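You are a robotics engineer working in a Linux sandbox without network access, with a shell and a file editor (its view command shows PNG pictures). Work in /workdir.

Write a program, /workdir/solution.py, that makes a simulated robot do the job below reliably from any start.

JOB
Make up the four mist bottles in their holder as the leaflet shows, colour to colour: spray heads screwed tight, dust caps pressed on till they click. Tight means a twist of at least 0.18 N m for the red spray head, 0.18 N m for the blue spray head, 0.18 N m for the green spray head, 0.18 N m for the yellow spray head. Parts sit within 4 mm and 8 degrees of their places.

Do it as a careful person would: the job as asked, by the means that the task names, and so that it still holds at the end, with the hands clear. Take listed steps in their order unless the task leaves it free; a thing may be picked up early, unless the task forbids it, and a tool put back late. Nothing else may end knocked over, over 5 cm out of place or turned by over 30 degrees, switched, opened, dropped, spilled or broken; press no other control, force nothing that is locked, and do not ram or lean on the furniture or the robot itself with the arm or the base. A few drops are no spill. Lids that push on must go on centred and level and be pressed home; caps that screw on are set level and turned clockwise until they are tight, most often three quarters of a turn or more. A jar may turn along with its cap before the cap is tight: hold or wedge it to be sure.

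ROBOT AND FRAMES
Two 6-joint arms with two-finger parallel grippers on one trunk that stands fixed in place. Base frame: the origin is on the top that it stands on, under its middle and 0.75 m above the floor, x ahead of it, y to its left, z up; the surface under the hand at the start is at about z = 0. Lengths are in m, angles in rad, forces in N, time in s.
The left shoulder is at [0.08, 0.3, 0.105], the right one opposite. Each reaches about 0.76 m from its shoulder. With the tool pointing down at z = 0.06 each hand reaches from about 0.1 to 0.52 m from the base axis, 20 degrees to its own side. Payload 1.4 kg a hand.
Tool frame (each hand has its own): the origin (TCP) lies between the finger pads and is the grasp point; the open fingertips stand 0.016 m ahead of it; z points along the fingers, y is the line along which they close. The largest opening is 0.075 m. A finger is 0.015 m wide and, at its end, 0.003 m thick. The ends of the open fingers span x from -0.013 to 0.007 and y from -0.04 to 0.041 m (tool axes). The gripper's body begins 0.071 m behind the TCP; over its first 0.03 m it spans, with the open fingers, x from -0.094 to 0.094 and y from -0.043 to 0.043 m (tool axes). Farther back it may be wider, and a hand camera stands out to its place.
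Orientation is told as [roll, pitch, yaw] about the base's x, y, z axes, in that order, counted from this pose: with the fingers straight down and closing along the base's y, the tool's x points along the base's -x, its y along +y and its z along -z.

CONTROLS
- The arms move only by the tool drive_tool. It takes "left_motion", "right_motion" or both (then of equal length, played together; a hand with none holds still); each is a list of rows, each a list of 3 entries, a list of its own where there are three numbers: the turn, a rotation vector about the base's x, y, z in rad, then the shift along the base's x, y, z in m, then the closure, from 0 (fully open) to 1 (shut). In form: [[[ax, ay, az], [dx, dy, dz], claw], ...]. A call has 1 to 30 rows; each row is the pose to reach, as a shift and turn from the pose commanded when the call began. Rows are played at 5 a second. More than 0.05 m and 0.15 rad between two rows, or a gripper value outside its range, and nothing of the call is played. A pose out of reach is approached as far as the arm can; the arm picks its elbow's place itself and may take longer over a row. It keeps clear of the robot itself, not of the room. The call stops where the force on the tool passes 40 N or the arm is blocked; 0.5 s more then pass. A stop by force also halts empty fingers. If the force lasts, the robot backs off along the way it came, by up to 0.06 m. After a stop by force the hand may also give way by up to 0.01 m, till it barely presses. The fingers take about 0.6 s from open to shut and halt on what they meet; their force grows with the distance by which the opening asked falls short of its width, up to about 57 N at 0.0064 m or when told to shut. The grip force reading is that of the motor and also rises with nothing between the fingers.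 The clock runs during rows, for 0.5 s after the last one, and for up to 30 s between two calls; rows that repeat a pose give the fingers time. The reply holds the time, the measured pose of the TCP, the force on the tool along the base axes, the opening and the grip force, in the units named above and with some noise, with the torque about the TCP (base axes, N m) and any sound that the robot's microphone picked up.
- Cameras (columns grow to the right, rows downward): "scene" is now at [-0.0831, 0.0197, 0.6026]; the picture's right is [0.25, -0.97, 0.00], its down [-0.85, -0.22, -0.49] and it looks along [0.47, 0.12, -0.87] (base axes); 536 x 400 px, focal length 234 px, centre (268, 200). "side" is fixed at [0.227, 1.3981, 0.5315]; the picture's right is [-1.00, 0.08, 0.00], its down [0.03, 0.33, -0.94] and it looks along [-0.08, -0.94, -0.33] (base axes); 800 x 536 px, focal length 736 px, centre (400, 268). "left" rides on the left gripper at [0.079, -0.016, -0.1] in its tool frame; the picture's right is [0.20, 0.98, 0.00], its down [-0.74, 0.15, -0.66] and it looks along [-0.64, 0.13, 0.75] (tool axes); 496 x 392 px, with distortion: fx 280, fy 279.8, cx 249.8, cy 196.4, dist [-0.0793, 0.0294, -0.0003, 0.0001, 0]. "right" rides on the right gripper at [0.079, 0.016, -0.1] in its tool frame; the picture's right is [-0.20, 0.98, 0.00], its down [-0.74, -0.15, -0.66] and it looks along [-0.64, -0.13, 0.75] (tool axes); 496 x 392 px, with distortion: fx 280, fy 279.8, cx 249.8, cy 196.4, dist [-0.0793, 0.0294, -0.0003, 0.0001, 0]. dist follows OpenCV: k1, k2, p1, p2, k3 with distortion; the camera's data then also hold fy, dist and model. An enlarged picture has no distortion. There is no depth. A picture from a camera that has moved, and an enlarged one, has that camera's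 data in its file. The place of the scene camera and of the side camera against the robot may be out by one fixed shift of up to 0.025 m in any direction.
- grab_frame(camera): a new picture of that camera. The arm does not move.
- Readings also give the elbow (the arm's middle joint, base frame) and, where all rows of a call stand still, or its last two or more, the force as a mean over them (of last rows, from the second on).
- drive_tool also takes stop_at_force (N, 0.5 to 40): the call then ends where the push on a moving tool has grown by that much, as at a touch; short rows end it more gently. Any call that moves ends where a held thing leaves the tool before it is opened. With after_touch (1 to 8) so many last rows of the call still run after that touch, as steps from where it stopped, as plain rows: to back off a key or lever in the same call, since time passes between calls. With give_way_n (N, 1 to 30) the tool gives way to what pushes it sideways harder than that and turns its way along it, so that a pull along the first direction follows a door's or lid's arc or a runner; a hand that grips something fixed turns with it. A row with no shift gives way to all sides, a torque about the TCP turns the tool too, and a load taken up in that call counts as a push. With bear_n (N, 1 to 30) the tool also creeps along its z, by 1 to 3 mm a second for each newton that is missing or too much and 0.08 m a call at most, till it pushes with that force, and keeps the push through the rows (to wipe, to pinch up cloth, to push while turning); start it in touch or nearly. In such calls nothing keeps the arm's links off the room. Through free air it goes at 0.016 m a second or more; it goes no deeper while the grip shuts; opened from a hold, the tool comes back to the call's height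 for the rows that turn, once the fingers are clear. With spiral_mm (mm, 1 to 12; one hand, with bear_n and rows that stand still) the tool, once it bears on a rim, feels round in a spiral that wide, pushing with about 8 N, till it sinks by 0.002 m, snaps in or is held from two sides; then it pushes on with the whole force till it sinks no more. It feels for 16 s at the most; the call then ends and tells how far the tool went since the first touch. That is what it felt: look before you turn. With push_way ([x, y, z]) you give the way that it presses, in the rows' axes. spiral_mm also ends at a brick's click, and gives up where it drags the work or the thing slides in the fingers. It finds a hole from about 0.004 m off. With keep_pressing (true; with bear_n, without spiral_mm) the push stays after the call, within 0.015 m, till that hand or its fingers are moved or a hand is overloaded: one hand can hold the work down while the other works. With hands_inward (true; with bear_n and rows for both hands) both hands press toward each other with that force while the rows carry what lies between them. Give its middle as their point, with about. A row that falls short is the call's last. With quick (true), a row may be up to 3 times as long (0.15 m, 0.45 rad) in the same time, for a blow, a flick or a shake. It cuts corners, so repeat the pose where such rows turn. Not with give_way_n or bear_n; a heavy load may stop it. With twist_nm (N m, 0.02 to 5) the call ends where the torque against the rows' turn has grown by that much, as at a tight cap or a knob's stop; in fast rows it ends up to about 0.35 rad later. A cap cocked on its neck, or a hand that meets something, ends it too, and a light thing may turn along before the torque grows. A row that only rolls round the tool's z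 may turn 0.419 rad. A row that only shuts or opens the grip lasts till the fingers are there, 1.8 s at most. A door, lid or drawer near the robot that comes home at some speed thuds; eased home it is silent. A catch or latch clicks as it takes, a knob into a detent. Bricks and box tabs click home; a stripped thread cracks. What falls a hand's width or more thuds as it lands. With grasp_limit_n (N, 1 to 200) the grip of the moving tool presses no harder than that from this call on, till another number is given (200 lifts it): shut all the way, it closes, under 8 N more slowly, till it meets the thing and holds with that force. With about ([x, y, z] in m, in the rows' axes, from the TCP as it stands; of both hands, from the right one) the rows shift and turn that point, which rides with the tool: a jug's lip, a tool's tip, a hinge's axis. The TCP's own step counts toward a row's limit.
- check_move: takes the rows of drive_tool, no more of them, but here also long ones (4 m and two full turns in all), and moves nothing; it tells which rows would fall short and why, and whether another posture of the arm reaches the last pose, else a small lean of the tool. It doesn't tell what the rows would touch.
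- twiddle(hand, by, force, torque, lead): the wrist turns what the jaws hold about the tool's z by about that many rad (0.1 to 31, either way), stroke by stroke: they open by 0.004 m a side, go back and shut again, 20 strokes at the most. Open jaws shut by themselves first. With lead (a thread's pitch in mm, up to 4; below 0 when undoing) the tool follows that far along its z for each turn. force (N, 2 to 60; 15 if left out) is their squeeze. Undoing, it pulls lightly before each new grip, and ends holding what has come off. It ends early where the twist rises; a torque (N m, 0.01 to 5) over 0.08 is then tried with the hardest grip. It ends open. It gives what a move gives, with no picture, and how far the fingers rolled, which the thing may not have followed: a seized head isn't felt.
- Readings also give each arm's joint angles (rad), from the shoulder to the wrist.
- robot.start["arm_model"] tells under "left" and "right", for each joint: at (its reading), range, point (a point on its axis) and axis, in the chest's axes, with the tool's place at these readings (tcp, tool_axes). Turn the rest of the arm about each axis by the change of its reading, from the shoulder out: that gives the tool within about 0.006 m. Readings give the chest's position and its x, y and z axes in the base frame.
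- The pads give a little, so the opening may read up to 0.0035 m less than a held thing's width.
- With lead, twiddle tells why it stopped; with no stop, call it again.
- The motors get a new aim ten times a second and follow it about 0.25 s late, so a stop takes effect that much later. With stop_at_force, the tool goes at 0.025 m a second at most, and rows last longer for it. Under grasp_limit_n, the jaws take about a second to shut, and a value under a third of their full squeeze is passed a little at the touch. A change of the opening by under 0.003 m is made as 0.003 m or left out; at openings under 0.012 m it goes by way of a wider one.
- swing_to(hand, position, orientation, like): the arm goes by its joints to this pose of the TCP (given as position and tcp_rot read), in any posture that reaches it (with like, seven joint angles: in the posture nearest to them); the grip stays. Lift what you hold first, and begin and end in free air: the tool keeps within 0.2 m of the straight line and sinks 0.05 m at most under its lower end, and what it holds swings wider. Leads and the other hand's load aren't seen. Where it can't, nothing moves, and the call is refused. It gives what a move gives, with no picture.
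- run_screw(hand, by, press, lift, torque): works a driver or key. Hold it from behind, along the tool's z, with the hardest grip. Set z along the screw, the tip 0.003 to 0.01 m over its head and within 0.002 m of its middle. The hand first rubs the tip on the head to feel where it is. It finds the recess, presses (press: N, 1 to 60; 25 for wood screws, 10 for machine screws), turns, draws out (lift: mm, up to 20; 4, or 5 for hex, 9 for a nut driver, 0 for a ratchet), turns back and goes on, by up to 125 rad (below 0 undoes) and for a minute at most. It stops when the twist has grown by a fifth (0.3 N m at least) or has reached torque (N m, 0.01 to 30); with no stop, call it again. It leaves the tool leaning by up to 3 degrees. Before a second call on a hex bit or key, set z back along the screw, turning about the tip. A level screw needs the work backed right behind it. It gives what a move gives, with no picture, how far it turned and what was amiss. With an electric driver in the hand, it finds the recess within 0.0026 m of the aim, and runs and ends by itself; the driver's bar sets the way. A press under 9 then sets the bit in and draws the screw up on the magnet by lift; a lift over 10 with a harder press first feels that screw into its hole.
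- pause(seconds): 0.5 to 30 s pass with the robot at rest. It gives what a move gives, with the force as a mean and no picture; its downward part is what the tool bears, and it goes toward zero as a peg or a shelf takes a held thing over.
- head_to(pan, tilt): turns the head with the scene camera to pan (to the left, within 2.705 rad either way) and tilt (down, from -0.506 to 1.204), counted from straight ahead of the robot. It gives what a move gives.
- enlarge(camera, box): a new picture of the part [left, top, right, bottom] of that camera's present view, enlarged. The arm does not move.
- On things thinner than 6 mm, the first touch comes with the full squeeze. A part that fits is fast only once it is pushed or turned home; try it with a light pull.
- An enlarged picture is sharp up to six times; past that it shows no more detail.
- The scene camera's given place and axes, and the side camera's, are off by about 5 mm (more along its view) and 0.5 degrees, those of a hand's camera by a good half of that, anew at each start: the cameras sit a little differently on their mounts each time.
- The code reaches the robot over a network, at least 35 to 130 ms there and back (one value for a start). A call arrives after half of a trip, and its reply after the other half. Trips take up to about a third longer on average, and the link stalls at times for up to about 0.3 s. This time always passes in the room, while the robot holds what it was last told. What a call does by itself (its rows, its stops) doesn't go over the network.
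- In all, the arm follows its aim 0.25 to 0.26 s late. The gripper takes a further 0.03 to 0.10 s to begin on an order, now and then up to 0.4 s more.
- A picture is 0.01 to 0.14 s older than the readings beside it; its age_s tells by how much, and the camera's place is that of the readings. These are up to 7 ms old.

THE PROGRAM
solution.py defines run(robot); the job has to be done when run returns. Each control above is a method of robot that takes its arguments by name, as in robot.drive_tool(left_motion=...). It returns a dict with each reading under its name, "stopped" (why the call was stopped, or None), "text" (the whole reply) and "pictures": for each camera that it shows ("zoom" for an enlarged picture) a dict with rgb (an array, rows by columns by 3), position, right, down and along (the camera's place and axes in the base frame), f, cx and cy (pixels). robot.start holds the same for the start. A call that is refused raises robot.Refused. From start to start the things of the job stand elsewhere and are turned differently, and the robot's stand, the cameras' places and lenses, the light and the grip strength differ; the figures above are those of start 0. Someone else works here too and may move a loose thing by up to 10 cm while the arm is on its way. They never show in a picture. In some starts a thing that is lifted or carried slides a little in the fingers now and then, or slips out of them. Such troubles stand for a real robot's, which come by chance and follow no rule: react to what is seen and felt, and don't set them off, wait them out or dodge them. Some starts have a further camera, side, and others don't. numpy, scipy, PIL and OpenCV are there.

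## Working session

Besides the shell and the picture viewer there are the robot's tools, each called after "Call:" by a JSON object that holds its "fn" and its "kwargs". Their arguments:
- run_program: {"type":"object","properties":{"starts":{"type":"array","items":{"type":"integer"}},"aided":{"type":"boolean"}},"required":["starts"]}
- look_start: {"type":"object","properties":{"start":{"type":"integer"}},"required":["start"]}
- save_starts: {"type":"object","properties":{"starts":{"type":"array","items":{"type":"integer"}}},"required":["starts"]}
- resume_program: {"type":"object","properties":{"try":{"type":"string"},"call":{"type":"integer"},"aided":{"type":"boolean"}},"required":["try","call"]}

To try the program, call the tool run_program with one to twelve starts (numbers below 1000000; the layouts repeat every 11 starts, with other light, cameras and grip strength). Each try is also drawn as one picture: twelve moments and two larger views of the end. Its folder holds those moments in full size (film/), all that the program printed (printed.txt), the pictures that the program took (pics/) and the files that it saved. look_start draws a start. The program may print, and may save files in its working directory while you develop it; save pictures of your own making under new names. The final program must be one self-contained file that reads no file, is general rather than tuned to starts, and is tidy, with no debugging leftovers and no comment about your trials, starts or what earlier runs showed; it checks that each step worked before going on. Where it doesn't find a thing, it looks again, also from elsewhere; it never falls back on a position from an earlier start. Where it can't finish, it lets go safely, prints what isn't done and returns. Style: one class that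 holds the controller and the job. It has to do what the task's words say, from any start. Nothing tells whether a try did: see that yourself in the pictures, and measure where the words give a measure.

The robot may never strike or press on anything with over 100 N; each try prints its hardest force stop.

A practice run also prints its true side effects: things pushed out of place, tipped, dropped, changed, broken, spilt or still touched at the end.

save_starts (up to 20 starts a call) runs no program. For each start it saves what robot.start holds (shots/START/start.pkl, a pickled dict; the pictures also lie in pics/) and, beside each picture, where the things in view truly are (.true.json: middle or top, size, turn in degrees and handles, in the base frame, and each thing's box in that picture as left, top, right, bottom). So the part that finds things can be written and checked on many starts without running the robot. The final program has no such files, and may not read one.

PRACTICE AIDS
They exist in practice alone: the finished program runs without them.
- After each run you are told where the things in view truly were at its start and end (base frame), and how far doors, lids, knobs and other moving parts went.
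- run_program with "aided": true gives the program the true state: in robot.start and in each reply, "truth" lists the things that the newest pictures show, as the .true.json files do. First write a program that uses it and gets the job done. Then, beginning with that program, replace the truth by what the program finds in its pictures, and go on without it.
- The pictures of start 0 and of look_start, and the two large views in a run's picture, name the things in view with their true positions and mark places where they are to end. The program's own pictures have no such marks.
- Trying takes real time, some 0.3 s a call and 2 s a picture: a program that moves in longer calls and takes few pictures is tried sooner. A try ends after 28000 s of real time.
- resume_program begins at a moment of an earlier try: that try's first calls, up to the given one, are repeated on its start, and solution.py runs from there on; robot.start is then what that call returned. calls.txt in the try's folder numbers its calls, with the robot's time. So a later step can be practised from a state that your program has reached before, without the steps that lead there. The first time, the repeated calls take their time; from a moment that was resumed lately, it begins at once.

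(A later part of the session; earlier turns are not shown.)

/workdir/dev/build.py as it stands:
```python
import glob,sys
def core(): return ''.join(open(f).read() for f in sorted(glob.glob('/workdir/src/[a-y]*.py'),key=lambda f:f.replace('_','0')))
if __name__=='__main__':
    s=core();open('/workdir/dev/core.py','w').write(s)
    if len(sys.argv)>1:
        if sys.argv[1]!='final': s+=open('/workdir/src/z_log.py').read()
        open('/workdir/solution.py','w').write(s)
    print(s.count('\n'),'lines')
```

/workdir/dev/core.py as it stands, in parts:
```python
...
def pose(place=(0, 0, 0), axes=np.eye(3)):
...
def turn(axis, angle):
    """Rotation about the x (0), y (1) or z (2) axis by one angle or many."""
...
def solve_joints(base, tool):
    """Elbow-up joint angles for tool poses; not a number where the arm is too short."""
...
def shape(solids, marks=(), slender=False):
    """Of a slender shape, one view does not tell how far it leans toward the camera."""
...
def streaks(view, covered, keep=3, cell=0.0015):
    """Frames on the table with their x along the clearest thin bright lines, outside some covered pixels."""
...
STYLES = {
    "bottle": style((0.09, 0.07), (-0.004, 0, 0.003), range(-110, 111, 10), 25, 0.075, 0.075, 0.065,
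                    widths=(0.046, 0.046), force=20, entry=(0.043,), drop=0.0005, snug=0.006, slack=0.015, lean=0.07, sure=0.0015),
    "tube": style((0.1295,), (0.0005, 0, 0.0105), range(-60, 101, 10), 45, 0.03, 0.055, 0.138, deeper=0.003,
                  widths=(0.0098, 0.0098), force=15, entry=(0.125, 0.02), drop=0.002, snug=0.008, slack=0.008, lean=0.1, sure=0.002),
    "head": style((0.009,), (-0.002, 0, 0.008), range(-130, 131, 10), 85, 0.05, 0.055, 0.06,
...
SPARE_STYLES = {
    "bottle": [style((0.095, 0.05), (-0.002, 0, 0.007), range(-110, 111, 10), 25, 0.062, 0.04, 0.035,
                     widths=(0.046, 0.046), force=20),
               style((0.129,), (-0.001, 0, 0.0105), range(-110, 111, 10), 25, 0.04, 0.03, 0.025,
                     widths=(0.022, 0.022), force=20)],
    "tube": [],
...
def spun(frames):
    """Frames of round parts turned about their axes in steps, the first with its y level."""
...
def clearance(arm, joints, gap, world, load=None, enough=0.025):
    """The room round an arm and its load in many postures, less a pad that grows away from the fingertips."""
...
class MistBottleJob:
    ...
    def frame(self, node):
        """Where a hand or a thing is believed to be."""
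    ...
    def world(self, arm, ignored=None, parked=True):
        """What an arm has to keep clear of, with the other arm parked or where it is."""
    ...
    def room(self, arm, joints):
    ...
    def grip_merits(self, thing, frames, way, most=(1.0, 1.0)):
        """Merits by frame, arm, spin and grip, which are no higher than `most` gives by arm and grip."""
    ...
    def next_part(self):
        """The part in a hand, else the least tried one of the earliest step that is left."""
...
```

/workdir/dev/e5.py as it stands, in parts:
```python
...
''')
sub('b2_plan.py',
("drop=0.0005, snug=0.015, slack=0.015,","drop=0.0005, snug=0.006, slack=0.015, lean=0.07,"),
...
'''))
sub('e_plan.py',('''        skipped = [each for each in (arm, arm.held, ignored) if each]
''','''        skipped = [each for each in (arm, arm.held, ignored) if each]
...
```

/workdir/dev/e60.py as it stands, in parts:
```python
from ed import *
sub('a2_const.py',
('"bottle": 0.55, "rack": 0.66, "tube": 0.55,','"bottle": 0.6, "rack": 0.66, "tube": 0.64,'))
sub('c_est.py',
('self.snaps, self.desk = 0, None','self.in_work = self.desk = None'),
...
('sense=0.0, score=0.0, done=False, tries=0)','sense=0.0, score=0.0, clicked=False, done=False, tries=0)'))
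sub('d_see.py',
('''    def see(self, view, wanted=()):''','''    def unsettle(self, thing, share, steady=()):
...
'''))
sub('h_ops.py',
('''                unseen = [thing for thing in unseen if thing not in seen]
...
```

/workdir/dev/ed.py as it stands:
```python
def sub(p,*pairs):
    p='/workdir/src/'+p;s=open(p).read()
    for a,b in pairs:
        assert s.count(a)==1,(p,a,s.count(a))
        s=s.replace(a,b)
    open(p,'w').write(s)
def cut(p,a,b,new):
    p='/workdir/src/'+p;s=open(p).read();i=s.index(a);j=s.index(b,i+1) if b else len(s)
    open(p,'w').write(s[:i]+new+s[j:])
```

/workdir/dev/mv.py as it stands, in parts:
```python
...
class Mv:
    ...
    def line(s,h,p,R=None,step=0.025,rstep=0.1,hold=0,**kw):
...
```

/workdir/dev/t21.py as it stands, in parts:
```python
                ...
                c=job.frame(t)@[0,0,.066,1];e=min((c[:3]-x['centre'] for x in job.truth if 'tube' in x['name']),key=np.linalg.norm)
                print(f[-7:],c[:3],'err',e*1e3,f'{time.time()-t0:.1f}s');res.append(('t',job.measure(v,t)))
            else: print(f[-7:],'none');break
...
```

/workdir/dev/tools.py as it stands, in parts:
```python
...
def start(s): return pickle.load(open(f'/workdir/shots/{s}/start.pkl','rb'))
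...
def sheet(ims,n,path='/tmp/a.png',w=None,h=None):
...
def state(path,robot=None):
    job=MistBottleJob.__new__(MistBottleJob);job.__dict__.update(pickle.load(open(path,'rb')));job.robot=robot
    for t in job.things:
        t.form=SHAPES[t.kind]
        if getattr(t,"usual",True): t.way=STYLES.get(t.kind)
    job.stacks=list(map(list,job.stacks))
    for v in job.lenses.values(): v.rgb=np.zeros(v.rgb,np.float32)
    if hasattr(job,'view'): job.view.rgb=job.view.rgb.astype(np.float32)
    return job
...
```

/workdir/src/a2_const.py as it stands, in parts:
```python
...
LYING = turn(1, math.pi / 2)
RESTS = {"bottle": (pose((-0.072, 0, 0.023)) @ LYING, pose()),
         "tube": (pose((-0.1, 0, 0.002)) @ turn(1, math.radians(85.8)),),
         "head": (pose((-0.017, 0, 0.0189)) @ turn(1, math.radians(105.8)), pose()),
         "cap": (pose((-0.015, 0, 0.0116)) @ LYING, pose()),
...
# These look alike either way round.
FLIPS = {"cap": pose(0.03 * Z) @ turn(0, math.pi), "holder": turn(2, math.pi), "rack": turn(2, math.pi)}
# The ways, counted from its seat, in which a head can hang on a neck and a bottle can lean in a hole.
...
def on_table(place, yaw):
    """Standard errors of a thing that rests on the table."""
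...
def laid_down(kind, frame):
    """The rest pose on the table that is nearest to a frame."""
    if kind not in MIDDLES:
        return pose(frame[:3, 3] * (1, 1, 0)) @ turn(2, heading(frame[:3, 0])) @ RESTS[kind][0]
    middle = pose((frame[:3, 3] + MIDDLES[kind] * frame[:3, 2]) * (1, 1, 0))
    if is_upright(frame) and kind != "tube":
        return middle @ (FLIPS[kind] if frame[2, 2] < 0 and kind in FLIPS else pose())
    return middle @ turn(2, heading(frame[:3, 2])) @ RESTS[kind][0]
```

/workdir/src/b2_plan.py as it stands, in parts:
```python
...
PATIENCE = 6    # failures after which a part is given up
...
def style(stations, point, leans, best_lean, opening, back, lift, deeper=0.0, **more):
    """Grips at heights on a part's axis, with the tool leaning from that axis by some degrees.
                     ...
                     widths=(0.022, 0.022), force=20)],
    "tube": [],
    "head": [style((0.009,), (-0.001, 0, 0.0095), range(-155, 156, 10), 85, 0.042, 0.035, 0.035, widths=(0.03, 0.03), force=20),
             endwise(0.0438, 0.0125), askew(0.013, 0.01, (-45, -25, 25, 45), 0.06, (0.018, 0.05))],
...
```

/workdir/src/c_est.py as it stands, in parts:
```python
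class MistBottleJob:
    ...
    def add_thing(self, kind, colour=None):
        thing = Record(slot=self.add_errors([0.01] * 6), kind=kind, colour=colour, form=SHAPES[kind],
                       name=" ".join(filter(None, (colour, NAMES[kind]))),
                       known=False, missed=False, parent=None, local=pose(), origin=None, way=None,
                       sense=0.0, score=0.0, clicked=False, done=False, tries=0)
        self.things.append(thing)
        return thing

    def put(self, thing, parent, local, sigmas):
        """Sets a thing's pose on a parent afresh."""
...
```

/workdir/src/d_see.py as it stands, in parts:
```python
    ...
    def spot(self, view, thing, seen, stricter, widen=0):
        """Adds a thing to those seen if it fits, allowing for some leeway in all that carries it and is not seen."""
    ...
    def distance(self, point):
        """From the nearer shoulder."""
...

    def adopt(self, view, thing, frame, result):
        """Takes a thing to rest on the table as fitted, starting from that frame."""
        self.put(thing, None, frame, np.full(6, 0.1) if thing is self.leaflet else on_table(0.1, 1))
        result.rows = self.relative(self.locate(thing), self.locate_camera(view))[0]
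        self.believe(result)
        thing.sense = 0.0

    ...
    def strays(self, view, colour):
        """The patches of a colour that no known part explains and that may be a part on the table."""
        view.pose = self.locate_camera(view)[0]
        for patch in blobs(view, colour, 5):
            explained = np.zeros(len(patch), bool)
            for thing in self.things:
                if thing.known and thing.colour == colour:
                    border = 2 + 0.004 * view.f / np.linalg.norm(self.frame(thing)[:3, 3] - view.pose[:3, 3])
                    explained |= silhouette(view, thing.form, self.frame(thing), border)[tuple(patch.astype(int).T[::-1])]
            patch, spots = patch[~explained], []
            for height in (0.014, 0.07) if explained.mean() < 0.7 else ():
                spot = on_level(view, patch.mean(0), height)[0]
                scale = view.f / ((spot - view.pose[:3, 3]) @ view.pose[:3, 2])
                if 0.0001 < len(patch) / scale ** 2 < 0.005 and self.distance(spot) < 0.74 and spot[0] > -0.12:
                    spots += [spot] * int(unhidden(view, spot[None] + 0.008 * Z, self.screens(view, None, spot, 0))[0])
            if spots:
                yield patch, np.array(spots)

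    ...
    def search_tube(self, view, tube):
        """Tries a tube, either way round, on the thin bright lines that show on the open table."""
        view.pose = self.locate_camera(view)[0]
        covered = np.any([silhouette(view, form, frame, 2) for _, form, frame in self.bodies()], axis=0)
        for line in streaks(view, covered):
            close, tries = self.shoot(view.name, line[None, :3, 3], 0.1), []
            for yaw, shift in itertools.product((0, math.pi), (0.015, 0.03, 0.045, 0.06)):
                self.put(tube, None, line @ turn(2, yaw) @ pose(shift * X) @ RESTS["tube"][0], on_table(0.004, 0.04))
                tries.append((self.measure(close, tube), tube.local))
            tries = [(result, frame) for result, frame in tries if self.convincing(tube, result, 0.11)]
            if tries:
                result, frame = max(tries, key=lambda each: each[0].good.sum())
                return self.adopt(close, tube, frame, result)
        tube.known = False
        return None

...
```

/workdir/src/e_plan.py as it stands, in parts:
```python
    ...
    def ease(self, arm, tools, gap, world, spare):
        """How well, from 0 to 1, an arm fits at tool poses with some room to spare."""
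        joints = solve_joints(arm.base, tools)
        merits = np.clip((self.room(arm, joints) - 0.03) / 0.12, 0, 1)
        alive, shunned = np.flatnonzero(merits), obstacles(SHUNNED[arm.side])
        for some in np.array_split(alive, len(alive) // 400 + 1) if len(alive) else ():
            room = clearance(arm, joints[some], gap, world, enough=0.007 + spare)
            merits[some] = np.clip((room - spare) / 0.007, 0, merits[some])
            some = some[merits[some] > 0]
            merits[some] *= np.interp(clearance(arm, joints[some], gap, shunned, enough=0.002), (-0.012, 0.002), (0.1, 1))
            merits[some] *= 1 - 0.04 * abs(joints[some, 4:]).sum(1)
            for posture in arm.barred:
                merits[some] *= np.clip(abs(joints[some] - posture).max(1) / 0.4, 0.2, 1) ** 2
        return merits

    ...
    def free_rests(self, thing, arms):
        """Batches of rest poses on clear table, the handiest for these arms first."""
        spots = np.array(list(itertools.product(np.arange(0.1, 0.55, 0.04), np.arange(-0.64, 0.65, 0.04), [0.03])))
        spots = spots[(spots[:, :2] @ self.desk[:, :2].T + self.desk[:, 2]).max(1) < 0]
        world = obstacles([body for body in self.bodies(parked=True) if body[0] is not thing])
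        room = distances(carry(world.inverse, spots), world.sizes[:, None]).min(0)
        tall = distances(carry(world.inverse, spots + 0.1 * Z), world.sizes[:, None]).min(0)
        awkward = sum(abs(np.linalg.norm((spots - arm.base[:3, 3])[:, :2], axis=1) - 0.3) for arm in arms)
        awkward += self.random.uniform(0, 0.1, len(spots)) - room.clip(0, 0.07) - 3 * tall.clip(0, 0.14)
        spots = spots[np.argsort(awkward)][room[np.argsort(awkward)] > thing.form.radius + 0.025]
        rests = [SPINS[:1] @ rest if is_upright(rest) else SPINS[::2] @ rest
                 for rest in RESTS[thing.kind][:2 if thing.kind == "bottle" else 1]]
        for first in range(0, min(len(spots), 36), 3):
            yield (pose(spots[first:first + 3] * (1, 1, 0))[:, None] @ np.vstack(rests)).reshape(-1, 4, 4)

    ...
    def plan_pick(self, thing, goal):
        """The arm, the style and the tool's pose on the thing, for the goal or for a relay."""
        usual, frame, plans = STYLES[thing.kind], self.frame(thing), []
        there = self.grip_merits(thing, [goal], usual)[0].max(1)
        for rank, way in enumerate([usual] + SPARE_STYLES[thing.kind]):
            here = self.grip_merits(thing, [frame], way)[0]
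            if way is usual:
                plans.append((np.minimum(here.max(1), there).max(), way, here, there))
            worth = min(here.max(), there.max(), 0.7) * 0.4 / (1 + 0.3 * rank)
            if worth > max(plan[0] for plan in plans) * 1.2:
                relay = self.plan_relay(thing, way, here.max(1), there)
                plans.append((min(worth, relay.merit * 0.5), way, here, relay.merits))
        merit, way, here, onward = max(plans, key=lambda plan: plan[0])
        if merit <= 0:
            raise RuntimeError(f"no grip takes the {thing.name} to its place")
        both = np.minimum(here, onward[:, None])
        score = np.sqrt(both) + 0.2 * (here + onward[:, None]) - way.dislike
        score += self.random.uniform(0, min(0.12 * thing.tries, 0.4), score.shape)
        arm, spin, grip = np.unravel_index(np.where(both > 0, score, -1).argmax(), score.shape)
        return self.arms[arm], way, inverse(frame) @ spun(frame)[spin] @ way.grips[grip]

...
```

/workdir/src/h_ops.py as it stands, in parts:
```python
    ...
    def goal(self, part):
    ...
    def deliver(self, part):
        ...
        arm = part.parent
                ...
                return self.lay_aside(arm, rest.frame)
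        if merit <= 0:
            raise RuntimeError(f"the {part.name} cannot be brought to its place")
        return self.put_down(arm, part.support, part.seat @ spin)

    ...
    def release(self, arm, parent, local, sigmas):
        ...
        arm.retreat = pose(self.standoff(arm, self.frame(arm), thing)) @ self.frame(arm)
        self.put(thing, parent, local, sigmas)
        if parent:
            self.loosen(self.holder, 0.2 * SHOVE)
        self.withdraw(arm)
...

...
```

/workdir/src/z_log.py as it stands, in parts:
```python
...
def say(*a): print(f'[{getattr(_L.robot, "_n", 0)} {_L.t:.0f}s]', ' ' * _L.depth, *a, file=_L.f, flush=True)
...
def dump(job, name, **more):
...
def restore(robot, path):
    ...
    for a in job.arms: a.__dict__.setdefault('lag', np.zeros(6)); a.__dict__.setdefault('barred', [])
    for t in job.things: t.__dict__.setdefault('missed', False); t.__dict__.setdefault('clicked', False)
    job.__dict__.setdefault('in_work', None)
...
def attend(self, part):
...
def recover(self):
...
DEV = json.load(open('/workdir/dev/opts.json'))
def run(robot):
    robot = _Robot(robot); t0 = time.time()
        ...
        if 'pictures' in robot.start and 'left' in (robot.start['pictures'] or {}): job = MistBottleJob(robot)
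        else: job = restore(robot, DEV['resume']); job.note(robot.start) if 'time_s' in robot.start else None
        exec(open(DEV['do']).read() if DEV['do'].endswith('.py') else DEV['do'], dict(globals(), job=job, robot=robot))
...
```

```bash
cd /workdir/dev; export PYTHONPATH=$PYTHONPATH:/workdir/dev:/workdir; for a in "109 449-500" "111 377-390" "112 1687-1710" "113 172-180" "116 1181-1218"; do set -- $a; echo == $1; python lg.py 049_start$1 $2 'route|gap|^[0-9]+ (left|right) \[|recover|turn_head' | cut -c1-170 | uniq | grep -v "^[0-9]* see#.*| *$" | head -24; done
```

```text
== 109
449 see#449 left f601 0.1s ybo:0.92/6 tu:0.86/3 tu:0.87/2 | tu E[-0.4 1.5 0.5] 0d 
449 -> 0.001351 0.0004125 0.01515
449 attend dip tube
449 find dip tube
451 see#451 scene f782 0.3s yhe:0.97/0 bca:0.98/1 ho:0.95/1 rbo:0.87/4 bbo:0.82/2 gbo:0.86/1 ybo:0.91/3 tu:0.70/0 tu:0.82/1 | ho E[0.6 1.2 -1.1] 0d 
452 see#452 scene f786 0.2s rhe:0.91/0 ~bca:0.92/0 gca:0.95/1 yca:0.96/2 ho:0.98/0 ra:0.95/2 | ra 
452 hunt [dip tube] [0.25, 0.18, 0.0]
453 search_tube scene dip tube
454 search_tube scene dip tube
458 search_tube scene dip tube
461 search_tube scene dip tube
464 search_tube scene dip tube
468 search_tube scene dip tube
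471 search_tube scene dip tube
477 search_tube scene dip tube
483 search_tube scene dip tube
484 search_tube scene dip tube
490 search_tube scene dip tube
493 search_tube scene dip tube
496 search_tube scene dip tube
499 adopt scene dip tube [321.4 1159.9 2] ?
499 adopted #499 q0.83 [325.5 1162.4 2] E[111.3 870.8 -83.2] 86d
499 -> 0.8536 -0.08308 1.502
499 pick_up dip tube
== 111
377 !! put_down RuntimeError('dropped')
377 !! deliver RuntimeError('dropped')
377 !! attend RuntimeError('dropped')
378 lose dip tube
378 -> 0.1878 0.171 0.1246
378 -> 0.2073 0.1833 0.1183
379 attend dip tube
379 find dip tube
381 see#381 scene f750 0.3s ghe:0.94/0 gca:0.94/0 ho:1.00/0 rbo:0.90/1 bbo:0.94/1 gbo:0.92/1 ybo:0.88/0 ra:0.99/1 tu:0.83/2 tu:0.87/1 tu:0.86/0 | ho E[-1.2 -1.4 0.1] 0d 
384 see#384 scene f1142 0.1s rhe:0.97/0 yhe:0.96/1 rca:0.94/0 ra:0.99/0 | ra 
384 hunt [dip tube] [0.51, -0.38, 0.0]
385 search_tube scene dip tube
386 adopt scene dip tube [457.3 -303.3 2] ?
386 adopted #386 q0.89 [468.1 -306.8 2] E[-0 -1.4 -0.1] 172d
386 -> 0.1341 -0.08296 1.497
386 pick_up dip tube
386 !! plan_pick RuntimeError('no grip takes the dip tube to its place')
386 !! pick_up RuntimeError('no grip takes the dip tube to its place')
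386 !! attend RuntimeError('no grip takes the dip tube to its place')
387 attend dip tube
387 -> 0.1341 -0.08296 1.497
387 pick_up dip tube
387 !! plan_pick RuntimeError('no grip takes the dip tube to its place')
387 !! pick_up RuntimeError('no grip takes the dip tube to its place')
== 112
1687 !! put_down RuntimeError('dropped')
1687 !! deliver RuntimeError('dropped')
1687 !! attend RuntimeError('dropped')
1688 lose yellow dust cap
1688 -> 0.1095 -0.01234 1.814
1689 attend yellow dust cap
1689 find yellow dust cap
1691 see#1691 scene f907 0.5s rhe:0.98/0 bhe:0.98/1 ghe:0.96/1 yhe:0.95/0 rca:0.72/1 bca:0.72/0 gca:0.72/0 ho:0.99/0 rbo:0.94/0 bbo:0.95/2 gbo:0.93/1 ybo:0.94/0 ~ra:1.00/
1694 see#1694 scene f1203 0.2s yhe:0.95/0 ybo:0.88/0 ra:1.00/0 | ra 
1694 hunt [yellow dust cap] [0.38, -0.43, 0.01]
1696 adopt scene yellow dust cap [375.9 -367 11.6] ?
1696 adopted #1696 q0.98 [372.4 -372.3 11.6] 
1696 -> 0.07027 -0.1488 1.565
1696 pick_up yellow dust cap
1696 make_out_ends yellow dust cap 2
1696 take_view right [0.36, -0.36, 0.01]
1698 see#1698 right f920 0.2s yca:0.78/1 ~ho:0.55/1 ybo:0.96/1 | yca 
1698 take_view right [0.36, -0.36, 0.01]
1701 see#1701 right f971 0.1s yca:0.84/1 ~ho:0.78/1 ybo:0.95/2 | yca 
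1701 take_view right [0.36, -0.36, 0.01]
1704 see#1704 right f722 0.2s ~yhe:0.91/1 yca:0.78/1 ybo:0.90/2 | yca 
1704 take_view right [0.36, -0.36, 0.01]
1708 see#1708 right f943 0.1s yca:0.84/1 ~ho:0.70/2 | yca 
1708 !! plan_pick RuntimeError('no grip takes the yellow dust cap to its place')
== 113
172 see#172 left f433 0.3s bhe:0.94/1 yca:0.98/1 ho:1.00/0 gbo:0.96/1 ybo:0.91/2 ra:0.97/0 tu:0.98/1 tu:0.85/1 tu:0.81/1 | ybo E[1.1 -0.5 -0.5] 0d 
172 -> 0.001099 -5.385e-06 0.0008194
172 attend blue mist bottle
172 find blue mist bottle
174 see#174 scene f939 0.2s ~rhe:0.14/0 rca:0.95/0 ~bca:0.02/0 gca:0.96/0 ho:0.93/1 rbo:0.91/0 gbo:0.94/0 ybo:0.92/0 | ho E[0.2 -0.3 -0.3] 0d 
175 see#175 scene f1296 0.2s bhe:0.89/1 ra:0.98/0 tu:0.86/3 tu:0.91/4 tu:0.88/4 tu:0.88/3 | ra 
175 hunt [blue mist bottle] [0.24, 0.18, 0.0]
177 adopt scene blue mist bottle [232.8 168.9 23] ?
177 adopted #177 q0.90 [228.9 163.6 23.1] E[-0.2 -0.6 -0.4] 1d
177 -> 0.09582 -0.05014 1.581
177 pick_up blue mist bottle
177 plan_relay blue mist bottle ?  .
177 -> 0.00 None cpu 0.1
177 !! plan_pick RuntimeError('no grip takes the blue mist bottle to its place')
177 !! pick_up RuntimeError('no grip takes the blue mist bottle to its place')
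177 !! attend RuntimeError('no grip takes the blue mist bottle to its place')
178 attend blue mist bottle
178 -> 0.09582 -0.05014 1.581
178 pick_up blue mist bottle
178 plan_relay blue mist bottle ?  .
178 -> 0.00 None cpu 0.1
178 !! plan_pick RuntimeError('no grip takes the blue mist bottle to its place')
178 !! pick_up RuntimeError('no grip takes the blue mist bottle to its place')
178 !! attend RuntimeError('no grip takes the blue mist bottle to its place')
== 116
1181 left [-0.4 0.5 -1.5] [0.3 -0.3 0.1] F [-0.9, 1.4, -1.3]
1181 attend green spray head
1181 find green spray head
1183 see#1183 scene f978 0.4s rhe:0.95/1 bhe:0.96/1 yhe:0.95/0 yca:0.96/0 ho:0.91/3 rbo:0.83/1 bbo:0.85/1 gbo:0.87/2 ybo:0.90/2 tu:0.77/6 | ho E[-0.7 0.2 0.3] 0d 
1184 see#1184 scene f1105 0.1s rca:0.95/1 ra:0.99/0 | ra 
1184 hunt [green spray head] [0.35, 0.08, 0.0]
1186 adopt scene green spray head [282.8 19.4 0] ?
1186 adopted #1186 q0.64 [288.4 19.4 0.1] E[15.4 0.5 0.1] 180d
1186 -> 0.08031 -0.1345 0.005237
1186 pick_up green spray head
1186 -> left ? [-2.3 -0.1 16.9] cpu 0.7
1190 see#1190 left f262 0.3s ~ghe:0.59/18 yca:0.91/1 ho:1.00/1 ~rbo:0.96/1 bbo:0.96/0 | ghe E[15.4 0.5 0.1] 180d MISS
1191 see#1191 left f262 0.3s ghe:0.65/18 yca:0.91/0 ho:1.00/1 ~rbo:0.97/1 bbo:0.96/0 | ghe E[-0.3 -3.4 2.3] 179d 
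1191 -> 0.09601 -0.1321 0.01373
1191 pick_up green spray head
1191 -> left ? [-2.2 -0.6 16.9] cpu 0.8
1194 see#1194 left f262 0.3s ~ghe:0.98/29 ho:0.89/1 rbo:0.97/2 bbo:0.97/1 | ghe E[-0.3 -3.4 2.3] 179d MISS
1195 see#1195 left f262 0.3s ~ghe:0.98/29 ho:1.00/0 rbo:0.97/0 bbo:0.97/1 | ghe E[-0.3 -3.4 2.3] 179d MISS
1196 see#1196 scene f1650 0.2s | ghe E[-0.3 -3.4 2.3] 179d MISS
1197 see#1197 scene f764 0.7s rhe:0.98/0 bhe:0.97/0 yhe:0.94/0 ~ho:1.00/0 rbo:0.80/0 bbo:0.86/1 gbo:0.74/0 ybo:0.93/0 tu:0.86/3 | ghe E[-0.3 -3.4 2.3] 179d MISS
1197 take_view right [0.27, 0.02, 0.02]
1197 lose green spray head
1197 !! pick_up RuntimeError('the green spray head is not where it should be')
1197 !! attend RuntimeError('the green spray head is not where it should be')
```

```bash
cd /workdir/dev; export PYTHONPATH=$PYTHONPATH:/workdir/dev:/workdir; python build.py >/dev/null; cat > t33.py <<'E'
from tools import *
for s,n,pick in ((111,387,lambda j:next(t for t in j.tubes if t.parent is None)),(112,1709,lambda j:j.caps[3]),(113,178,lambda j:j.bottles[1])):
    fs=sorted(glob.glob(f'/workdir/runs/049_start{s}/ck/t*.pkl'),key=lambda f:abs(int(f.split('/t')[-1][:-4])-n))
    job=state(fs[0]);t=pick(job);F=job.frame(t)
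    print(s,t.name,F[:3,3],F[:3,2])
    for k,way in enumerate([STYLES[t.kind]]+SPARE_STYLES[t.kind]):
        tools=(spun(F)[:,None]@way.grips).reshape(-1,4,4)
        tools=tools[(abs(tools[...,2,1])<0.55)&(tools[...,2,2]<0.7)]
        for arm in job.arms:
            q=solve_joints(arm.base,tools);ok=job.room(arm,q)>0.03
            if not ok.any(): print('  ',k,arm.name,'unreachable');continue
            c=clearance(arm,q[ok],way.opening,job.world(arm,t));i=c.argmax()
            m=job.grip_merits(t,[F],way)[0][job.arms.index(arm)].max()
            up=[clearance(arm,solve_joints(arm.base,pose(h*way.lift*Z)@tools[ok]),way.opening,job.world(arm,t))[i] for h in (.5,1)]
            print('  ',k,arm.name,ok.sum(),f'best clr {c[i]*1e3:.1f}',np.array(up)*1e3,'z',tools[ok][i][:3,2],'q',q[ok][i],'merit',round(m,2))
E
python t33.py; python - <<'E'
from tools import *
ims=[]
for s in (109,111,112,113):
    f=sorted(glob.glob(f'/workdir/runs/049_start{s}/film/*'))
    im=np.array(Image.open(f[-1]).convert('RGB'));print(f[-3:],im.shape);ims.append(cv2.resize(im,(780,int(780*im.shape[0]/im.shape[1])),interpolation=cv2.INTER_AREA))
sheet(ims,2)
E
```

```text
111 dip tube [ 0.468 -0.307  0.002] [-0.926  0.37   0.074]
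   0 left 41 best clr -10.4 [-21.56    5.002] z [ 0.911 -0.332 -0.243] q [-1.321  0.984  1.329 -0.3   -0.922 -0.19 ] merit 0.0
   0 right 36 best clr -0.2 [12.096 25.   ] z [ 0.517  0.112 -0.849] q [ 0.028 -0.201  2.52   0.283 -0.1    0.544] merit 0.0
112 yellow dust cap [ 0.372 -0.372  0.012] [-0.849  0.528 -0.001]
   0 left 19 best clr -10.0 [-12.512 -10.553] z [ 0.708 -0.642 -0.295] q [-1.199  1.226  0.89  -0.205 -0.438 -0.704] merit 0.0
   0 right 67 best clr -5.2 [1.    3.444] z [ 0.093  0.147 -0.985] q [-0.331  0.302  1.927  0.884 -0.169  0.229] merit 0.0
   1 left 16 best clr -10.4 [-20.322 -16.974] z [ 0.83  -0.552  0.083] q [-1.305  1.557  0.585 -0.671 -0.717  0.413] merit 0.0
   1 right 67 best clr -6.2 [-2.871 -2.884] z [ 0.338  0.376 -0.863] q [-0.509  0.24   2.089  0.696 -0.513  0.105] merit 0.0
   2 left unreachable
   2 right 24 best clr -0.9 [-1.009 -0.69 ] z [ 0.001 -0.001 -1.   ] q [-0.073  0.267  1.961  0.924 -0.002 -1.088] merit 0.0
   3 left 11 best clr -10.6 [-15.852 -15.119] z [-0.199 -0.966  0.164] q [-0.975  1.55   0.721 -0.932  0.784  0.378] merit 0.0
   3 right 336 best clr 1.0 [1.248 2.598] z [-0.112 -0.51  -0.853] q [-0.029  0.309  1.926  1.032  0.536  1.472] merit 0.0
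113 blue mist bottle [0.229 0.164 0.023] [-0.624  0.782 -0.007]
   0 left 165 best clr -3.6 [-1.533  7.476] z [-0.263 -0.219 -0.94 ] q [-0.342 -0.069  2.358  1.047  0.301  0.585] merit 0.0
   0 right 15 best clr -0.3 [ 6.704 20.713] z [-0.082  0.364 -0.928] q [ 1.324  0.886  0.977  0.94  -0.189 -0.915] merit 0.0
   1 left 162 best clr -1.4 [2.513 5.151] z [-0.367 -0.08  -0.927] q [-0.366  0.005  2.324  1.151  0.21   0.599] merit 0.0
   1 right 16 best clr 6.9 [13.822 14.226] z [ 0.03   0.237 -0.971] q [ 1.343  0.975  0.785  1.149 -0.045 -0.909] merit 0.16
   2 left 98 best clr -3.8 [-3.724  2.294] z [-0.367 -0.08  -0.927] q [-0.274 -0.1    2.411  1.186  0.178  0.687] merit 0.0
   2 right 3 best clr -13.4 [-12.137 -12.121] z [ 0.042  0.463 -0.885] q [ 1.453  0.918  0.933  0.812 -0.032 -0.841] merit 0.0
['/workdir/runs/049_start109/film/09_1394s.png', '/workdir/runs/049_start109/film/10_1719s.png', '/workdir/runs/049_start109/film/11_2027s.png'] (400, 640, 3)
['/workdir/runs/049_start111/film/09_1265s.png', '/workdir/runs/049_start111/film/10_1564s.png', '/workdir/runs/049_start111/film/11_1877s.png'] (400, 640, 3)
['/workdir/runs/049_start112/film/09_1923s.png', '/workdir/runs/049_start112/film/10_2498s.png', '/workdir/runs/049_start112/film/11_2647s.png'] (400, 640, 3)
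['/workdir/runs/049_start113/film/09_1226s.png', '/workdir/runs/049_start113/film/10_1508s.png', '/workdir/runs/049_start113/film/11_1845s.png'] (400, 640, 3)
```

View /tmp/a.png

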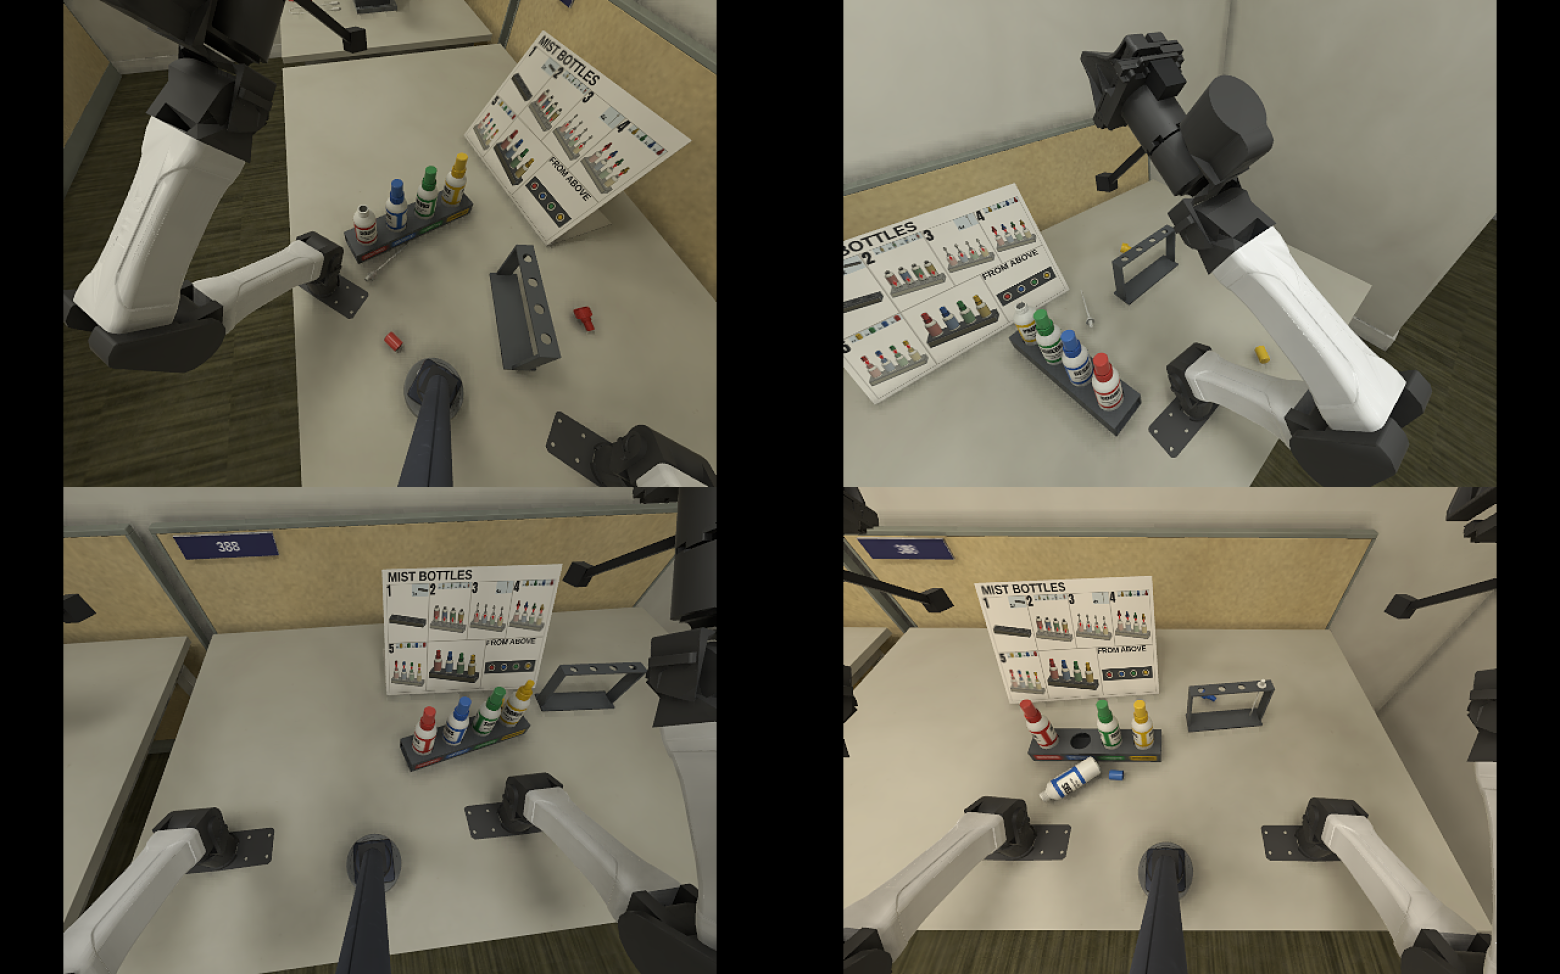

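```bash
cd /workdir/dev; export PYTHONPATH=$PYTHONPATH:/workdir/dev:/workdir; cat > e61.py <<'E'
from ed import *
sub('a2_const.py',
('''RESTS = {"bottle": (pose((-0.072, 0, 0.023)) @ LYING, pose()),''','''INVERTED = {kind: pose(height * Z) @ turn(0, math.pi)
            for kind, height in (("bottle", 0.135), ("head", 0.0438), ("cap", 0.03))}
RESTS = {"bottle": (pose((-0.072, 0, 0.023)) @ LYING, pose(), INVERTED["bottle"]),'''),
('math.radians(105.8)), pose()),','math.radians(105.8)), pose(), INVERTED["head"]),'),
('"cap": pose(0.03 * Z) @ turn(0, math.pi), "holder"','"cap": INVERTED["cap"], "holder"'),
('''(FLIPS[kind] if frame[2, 2] < 0 and kind in FLIPS else pose())''','''(INVERTED[kind] if frame[2, 2] < 0 else pose())'''))
sub('b2_plan.py',
('''    "tube": [],
''','''    "tube": [style((0.125,), (0, 0, 0.0095), range(-130, 131, 10), 90, 0.026, 0.035, 0.035,
                   widths=(0.0098, 0.0098), force=15),
             style((0.09, 0.06), (0, 0, 0.0105), range(-130, 131, 10), 90, 0.022, 0.035, 0.035,
                   widths=(0.004, 0.004), force=15)],
'''))
sub('c_est.py',('sense=0.0, score=0.0, clicked=False,','sense=0.0, score=0.0, daring=0.0, clicked=False,'))
sub('d_see.py',
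('''        for line in streaks(view, covered):
''','''        for line in (line for line in streaks(view, covered) if self.is_near(line[:3, 3])):
'''),
(''' and self.distance(spot) < 0.74 and spot[0] > -0.12:''',''' and self.is_near(spot):'''),
('''    def adopt(''','''    def is_near(self, point):
        return self.distance(point) < 0.74 and point[0] > -0.12

    def adopt('''))
sub('e_plan.py',
('''        joints = solve_joints(arm.base, tools)
        merits = np.clip((self.room(arm, joints) - 0.03)''','''        joints, spare = solve_joints(arm.base, tools), spare - self.in_work.daring
        merits = np.clip((self.room(arm, joints) - 0.03)'''),
('''room[np.argsort(awkward)] > thing.form.radius + 0.025]''','''room[np.argsort(awkward)] > thing.form.radius + 0.025 - 3 * thing.daring]'''),
('''        """The arm, the style and the tool's pose on the thing, for the goal or for a relay."""
''','''        """The arm, the style and the tool's pose on the thing, for the goal or for a relay.

        For a thing that stays hemmed in, the margins of safety are given up step by step.
        """
'''),
('''        if merit <= 0:
            raise RuntimeError(f"no grip''','''        if merit < 0.03 and thing.tries and thing.daring < 0.008:
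            thing.daring += 0.003
            return self.plan_pick(thing, goal)
        if merit <= 0:
            raise RuntimeError(f"no grip'''))
sub('h_ops.py',
('''        self.put(thing, parent, local, sigmas)
        if parent:''','''        self.put(thing, parent, local, sigmas)
        thing.daring = 0.0
        if parent:'''))
sub('z_log.py',("t.__dict__.setdefault('clicked', False)","t.__dict__.setdefault('clicked', False); t.__dict__.setdefault('daring', 0.0)"))
E
python e61.py; sed -i 's/        t.form=SHAPES\[t.kind\]/        t.form=SHAPES[t.kind];t.__dict__.setdefault("daring",0.);t.__dict__.setdefault("clicked",False)/' tools.py; python build.py >/dev/null; cat > t34.py <<'E'
from tools import *
for s,n,pick in ((109,499,lambda j:j.stacks[0][1]),(111,387,lambda j:next(t for t in j.tubes if t.parent is None)),(112,1709,lambda j:j.caps[3]),(113,178,lambda j:j.bottles[1]),(116,1198,lambda j:j.heads[2])):
    fs=sorted(glob.glob(f'/workdir/runs/049_start{s}/ck/t*.pkl'),key=lambda f:abs(int(f.split('/t')[-1][:-4])-n))
    job=state(fs[0]);t=pick(job);job.in_work=t;t.tries=1
    if s==109:
        a=math.radians(59+90);job.put(t,None,pose((.176,.21,0))@turn(2,a)@pose((.034,0,0))@RESTS['tube'][0],on_table(.001,.01))
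    if s==116: job.put(t,None,pose((.273,.019,0))@INVERTED['head'],on_table(.001,.01))
    F=job.frame(t);t0=time.time()
    pr=job.plan_relay
    def g(*a):
        r=pr(*a);print('     relay',round(r.merit,2),r.frame is not None and (r.frame[:3,3],r.frame[:3,2]),'spots',sum(1 for _ in job.free_rests(t,job.arms)));return r
    job.plan_relay=g
    try:
        arm,way,grip=job.plan_pick(t,job.goal(t));T=F@grip;q=solve_joints(arm.base,T)
        print(s,t.name,F[:3,3],'daring',t.daring,arm.name,[id(w) for w in [STYLES[t.kind]]+SPARE_STYLES[t.kind]].index(id(way)),T[:3,2],'clr',clearance(arm,q[None],way.opening,job.world(arm,t))*1e3,f'{time.time()-t0:.1f}s')
    except RuntimeError as e: print(s,e)
E
python t34.py
```

```text
     relay 0.37 (array([0.314, 0.046, 0.002]), array([-0.937,  0.341,  0.073])) spots 12
109 dip tube [0.233 0.176 0.002] daring 0.003 right 1 [-0.182  0.484 -0.856] clr [0.848] 0.8s
     relay 0.76 (array([0.27 , 0.127, 0.002]), array([-0.499, -0.864,  0.073])) spots 12
111 dip tube [ 0.468 -0.307  0.002] daring 0.0 right 1 [-0.069  0.027 -0.997] clr [7.035] 1.5s
     relay 0.23 (array([ 0.195, -0.56 ,  0.012]), array([-1.,  0.,  0.])) spots 12
112 yellow dust cap [ 0.372 -0.372  0.012] daring 0.003 right 3 [ 0.182  0.29  -0.94 ] clr [-0.322] 2.3s
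     relay 0 False spots 6
     relay 0.18 (array([ 0.275, -0.126,  0.023]), array([-0.766,  0.643,  0.   ])) spots 9
     relay 0.4 (array([ 0.275, -0.126,  0.023]), array([-0.766,  0.643,  0.   ])) spots 9
113 blue mist bottle [0.229 0.164 0.023] daring 0.003 right 1 [ 0.042  0.463 -0.885] clr [0.936] 2.4s
     relay 0.9 (array([0.153, 0.029, 0.019]), array([-0.737,  0.619, -0.272])) spots 12
116 green spray head [0.273 0.019 0.044] daring 0.0 right 0 [ 0.663  0.383 -0.643] clr [10.605] 1.9s
```

```bash
cd /workdir/dev; export PYTHONPATH=$PYTHONPATH:/workdir/dev:/workdir; python - <<'E'
from ed import *
sub('b2_plan.py',('widths=(0.004, 0.004), force=15)],','widths=(0.005, 0.005), force=15)],'))
sub('z_log.py',("else: job = restore(robot, DEV['resume']);","else: job = restore(robot, DEV['resume'] if isinstance(DEV['resume'], str) else DEV['resume'][min(DEV['resume'], key=lambda t: abs(float(t) - TIME(robot)))]);"),
("def run(robot):","def TIME(robot): return robot.start['time_s'] if 'time_s' in robot.start else robot.pause(seconds=0.5)['time_s']\ndef run(robot):"))
E
cat > x22.py <<'E'
part = job.next_part(); say('TARGET', part.name)
while not part.done and part.tries < PATIENCE:
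    try: job.attend(part)
    except job.troubles:
        part.tries += 1
        with contextlib.suppress(*job.troubles): job.recover()
print(part.name, part.done, part.tries)
E
cat > rs.py <<'E'
import sys,json
# rs.py do run:id ...
R={}
for a in sys.argv[2:]:
    r,n=a.split(':');t=[l.split()[1] for l in open(f'/workdir/runs/{r}/calls.txt') if l.split()[0]==str(int(n)-1)][0]
    R[t]=f'/workdir/runs/{r}/ck/t{n}.pkl';open(R[t]);print(r,'call',int(n)-1,t)
json.dump({'do':'/workdir/dev/'+sys.argv[1],'resume':R,'maxfail':12},open('/workdir/dev/opts.json','w'))
E
python rs.py x22.py 049_start109:449 049_start111:379 049_start113:172 049_start116:1181; python build.py dev
```

```text
049_start109 call 448 561.6
049_start111 call 378 498.8
049_start113 call 171 259.4
049_start116 call 1180 1707.8
2373 lines
```

Call:
{"fn": "resume_program", "kwargs": {"try": "049_start113", "call": 171, "aided": true}}

```text
start 113: the program ran to its end; ended at 352 s after 70 calls; force stops 0; side effects: none; picture: runs/050_start113/film.png
truly, at the start (base frame, m): bottle holder middle [0.282, 0.17, 0.02], turned -90.0 degrees; red mist bottle middle [0.213, 0.406, 0.068], turned 157.0 degrees; dip tube middle [0.369, -0.08, 0.077], turned -84.0 degrees; blue mist bottle middle [0.367, 0.243, 0.068], turned -170.0 degrees; dip tube middle [0.375, -0.128, 0.077], turned -84.0 degrees; green mist bottle middle [0.312, 0.494, 0.068], turned -66.0 degrees; dip tube middle [0.38, -0.176, 0.077], turned -84.0 degrees; yellow mist bottle middle [0.264, 0.591, 0.068], turned -174.0 degrees; dip tube middle [0.386, -0.224, 0.077], turned -84.0 degrees; red spray head middle [0.136, 0.17, 0.013], turned -20.0 degrees; red dust cap middle [0.392, 0.156, 0.012],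 turned 84.0 degrees; blue spray head middle [0.456, -0.118, 0.013], turned -30.0 degrees; blue dust cap middle [0.204, 0.125, 0.012], turned 174.0 degrees; green spray head middle [0.159, -0.325, 0.013], turned 138.0 degrees; green dust cap middle [0.371, 0.084, 0.012], turned -169.0 degrees; yellow spray head middle [0.055, -0.085, 0.013], turned -10.0 degrees
truly, at the end (base frame, m): bottle holder middle [0.282, 0.17, 0.02], turned -90.0 degrees; red mist bottle middle [0.282, 0.284, 0.073], turned 94.0 degrees; dip tube middle [0.369, -0.08, 0.077], turned -84.0 degrees; blue mist bottle middle [0.282, 0.207, 0.073], turned 26.0 degrees; dip tube middle [0.375, -0.128, 0.077], turned -84.0 degrees; green mist bottle middle [0.283, 0.131, 0.073], turned -136.0 degrees; dip tube middle [0.38, -0.176, 0.077], turned -84.0 degrees; yellow mist bottle middle [0.281, 0.057, 0.073], turned 67.0 degrees; dip tube middle [0.386, -0.224, 0.077], turned -84.0 degrees; red spray head middle [0.13, 0.163, 0.013], turned -23.0 degrees; red dust cap middle [0.392, 0.156, 0.012], turned 84.0 degrees; blue spray head middle [0.456, -0.118, 0.013], turned -30.0 degrees; blue dust cap middle [0.206, 0.117, 0.012], turned 177.0 degrees; green spray head middle [0.159, -0.325, 0.013], turned 138.0 degrees; green dust cap middle [0.371, 0.084, 0.012], turned -169.0 degrees; yellow spray head middle [0.055, -0.085, 0.013], turned -10.0 degrees
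blue mist bottle True 1
```

Call:
{"fn": "resume_program", "kwargs": {"try": "049_start111", "call": 378, "aided": true}}

```text
start 111: the program ran to its end; ended at 653 s after 131 calls; force stops 0; side effects: none; picture: runs/051_start111/film.png
truly, at the start (base frame, m): bottle holder middle [0.282, -0.167, 0.02], turned 10.0 degrees; red mist bottle middle [0.159, -0.062, 0.068], turned -15.0 degrees; dip tube middle [0.369, -0.389, 0.077], turned -87.0 degrees; blue mist bottle middle [0.251, 0.257, 0.068], turned 1.0 degrees; dip tube middle [0.372, -0.437, 0.077], turned -87.0 degrees; green mist bottle middle [0.378, 0.07, 0.068], turned 14.0 degrees; dip tube middle [0.375, -0.485, 0.077], turned -87.0 degrees; yellow mist bottle middle [0.247, 0.167, 0.068], turned 8.0 degrees; dip tube middle [0.378, -0.533, 0.077], turned -87.0 degrees; red spray head middle [0.281, -0.479, 0.013], turned 87.0 degrees; red dust cap middle [0.281, -0.546, 0.012], turned 173.0 degrees; blue spray head middle [0.077, -0.587, 0.013], turned -102.0 degrees; blue dust cap middle [0.272, -0.65, 0.012], turned -162.0 degrees; green spray head middle [0.236, -0.294, 0.013], turned -119.0 degrees; green dust cap middle [0.229, -0.383, 0.012], turned -112.0 degrees; yellow spray head middle [0.498, -0.497, 0.013], turned -48.0 degrees
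truly, at the end (base frame, m): bottle holder middle [0.283, -0.166, 0.02], turned 10.0 degrees; red mist bottle middle [0.17, -0.185, 0.073], turned -21.0 degrees; dip tube middle [0.322, -0.16, 0.09], turned -48.0 degrees; blue mist bottle middle [0.244, -0.171, 0.073], turned -97.0 degrees; dip tube middle [0.172, -0.186, 0.09], turned -131.0 degrees; green mist bottle middle [0.321, -0.16, 0.073], turned -51.0 degrees; dip tube middle [0.245, -0.17, 0.09], turned -29.0 degrees; yellow mist bottle middle [0.396, -0.148, 0.073], turned -84.0 degrees; dip tube middle [0.396, -0.148, 0.09], turned -44.0 degrees; red spray head middle [0.281, -0.479, 0.013], turned 87.0 degrees; red dust cap middle [0.281, -0.546, 0.012], turned 173.0 degrees; blue spray head middle [0.077, -0.587, 0.013], turned -102.0 degrees; blue dust cap middle [0.272, -0.65, 0.012], turned -162.0 degrees; green spray head middle [0.236, -0.294, 0.013], turned -119.0 degrees; green dust cap middle [0.229, -0.383, 0.012], turned -112.0 degrees; yellow spray head middle [0.498, -0.497, 0.013], turned -48.0 degrees
dip tube True 4
```

Call:
{"fn": "resume_program", "kwargs": {"try": "049_start109", "call": 448, "aided": true}}

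```text
start 109: the program ran to its end; ended at 1059 s after 273 calls; force stops 0; side effects: none; picture: runs/052_start109/film.png
truly, at the start (base frame, m): bottle holder middle [0.286, 0.22, 0.02], turned -29.0 degrees; red mist bottle middle [0.524, 0.554, 0.068], turned -59.0 degrees; dip tube middle [0.269, -0.036, 0.077], turned -150.0 degrees; blue mist bottle middle [0.584, 0.412, 0.068], turned 35.0 degrees; dip tube middle [0.228, -0.06, 0.077], turned -150.0 degrees; green mist bottle middle [0.643, 0.582, 0.068], turned -65.0 degrees; dip tube middle [0.186, -0.085, 0.077], turned -150.0 degrees; yellow mist bottle middle [0.501, 0.272, 0.068], turned 123.0 degrees; dip tube middle [0.145, -0.109, 0.077], turned -150.0 degrees; red spray head middle [0.281, -0.198, 0.013], turned -39.0 degrees; red dust cap middle [0.035, 0.103, 0.012], turned 168.0 degrees; blue spray head middle [0.018, -0.158, 0.013], turned 130.0 degrees; blue dust cap middle [0.099, 0.122, 0.012], turned 127.0 degrees; green spray head middle [0.054, -0.085, 0.013], turned 56.0 degrees; green dust cap middle [0.32, -0.107, 0.012], turned -88.0 degrees; yellow spray head middle [0.132, 0.184, 0.013], turned -172.0 degrees
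truly, at the end (base frame, m): bottle holder middle [0.288, 0.22, 0.02], turned -29.0 degrees; red mist bottle middle [0.188, 0.275, 0.073], turned -34.0 degrees; dip tube middle [0.255, 0.24, 0.09], turned -160.0 degrees; blue mist bottle middle [0.255, 0.239, 0.073], turned 71.0 degrees; dip tube middle [0.215, 0.245, 0.099], turned -156.0 degrees; green mist bottle middle [0.32, 0.202, 0.073], turned -49.0 degrees; dip tube middle [0.389, 0.163, 0.09], turned -108.0 degrees; yellow mist bottle middle [0.389, 0.164, 0.073], turned 97.0 degrees; dip tube middle [0.321, 0.201, 0.09], turned -101.0 degrees; red spray head middle [0.281, -0.198, 0.013], turned -39.0 degrees; red dust cap middle [0.035, 0.103, 0.012], turned 168.0 degrees; blue spray head middle [0.018, -0.158, 0.013], turned 130.0 degrees; blue dust cap middle [0.099, 0.122, 0.012], turned 127.0 degrees; green spray head middle [0.054, -0.085, 0.013], turned 56.0 degrees; green dust cap middle [0.32, -0.107, 0.012], turned -88.0 degrees; yellow spray head middle [0.132, 0.184, 0.013], turned -172.0 degrees
dip tube False 6
```

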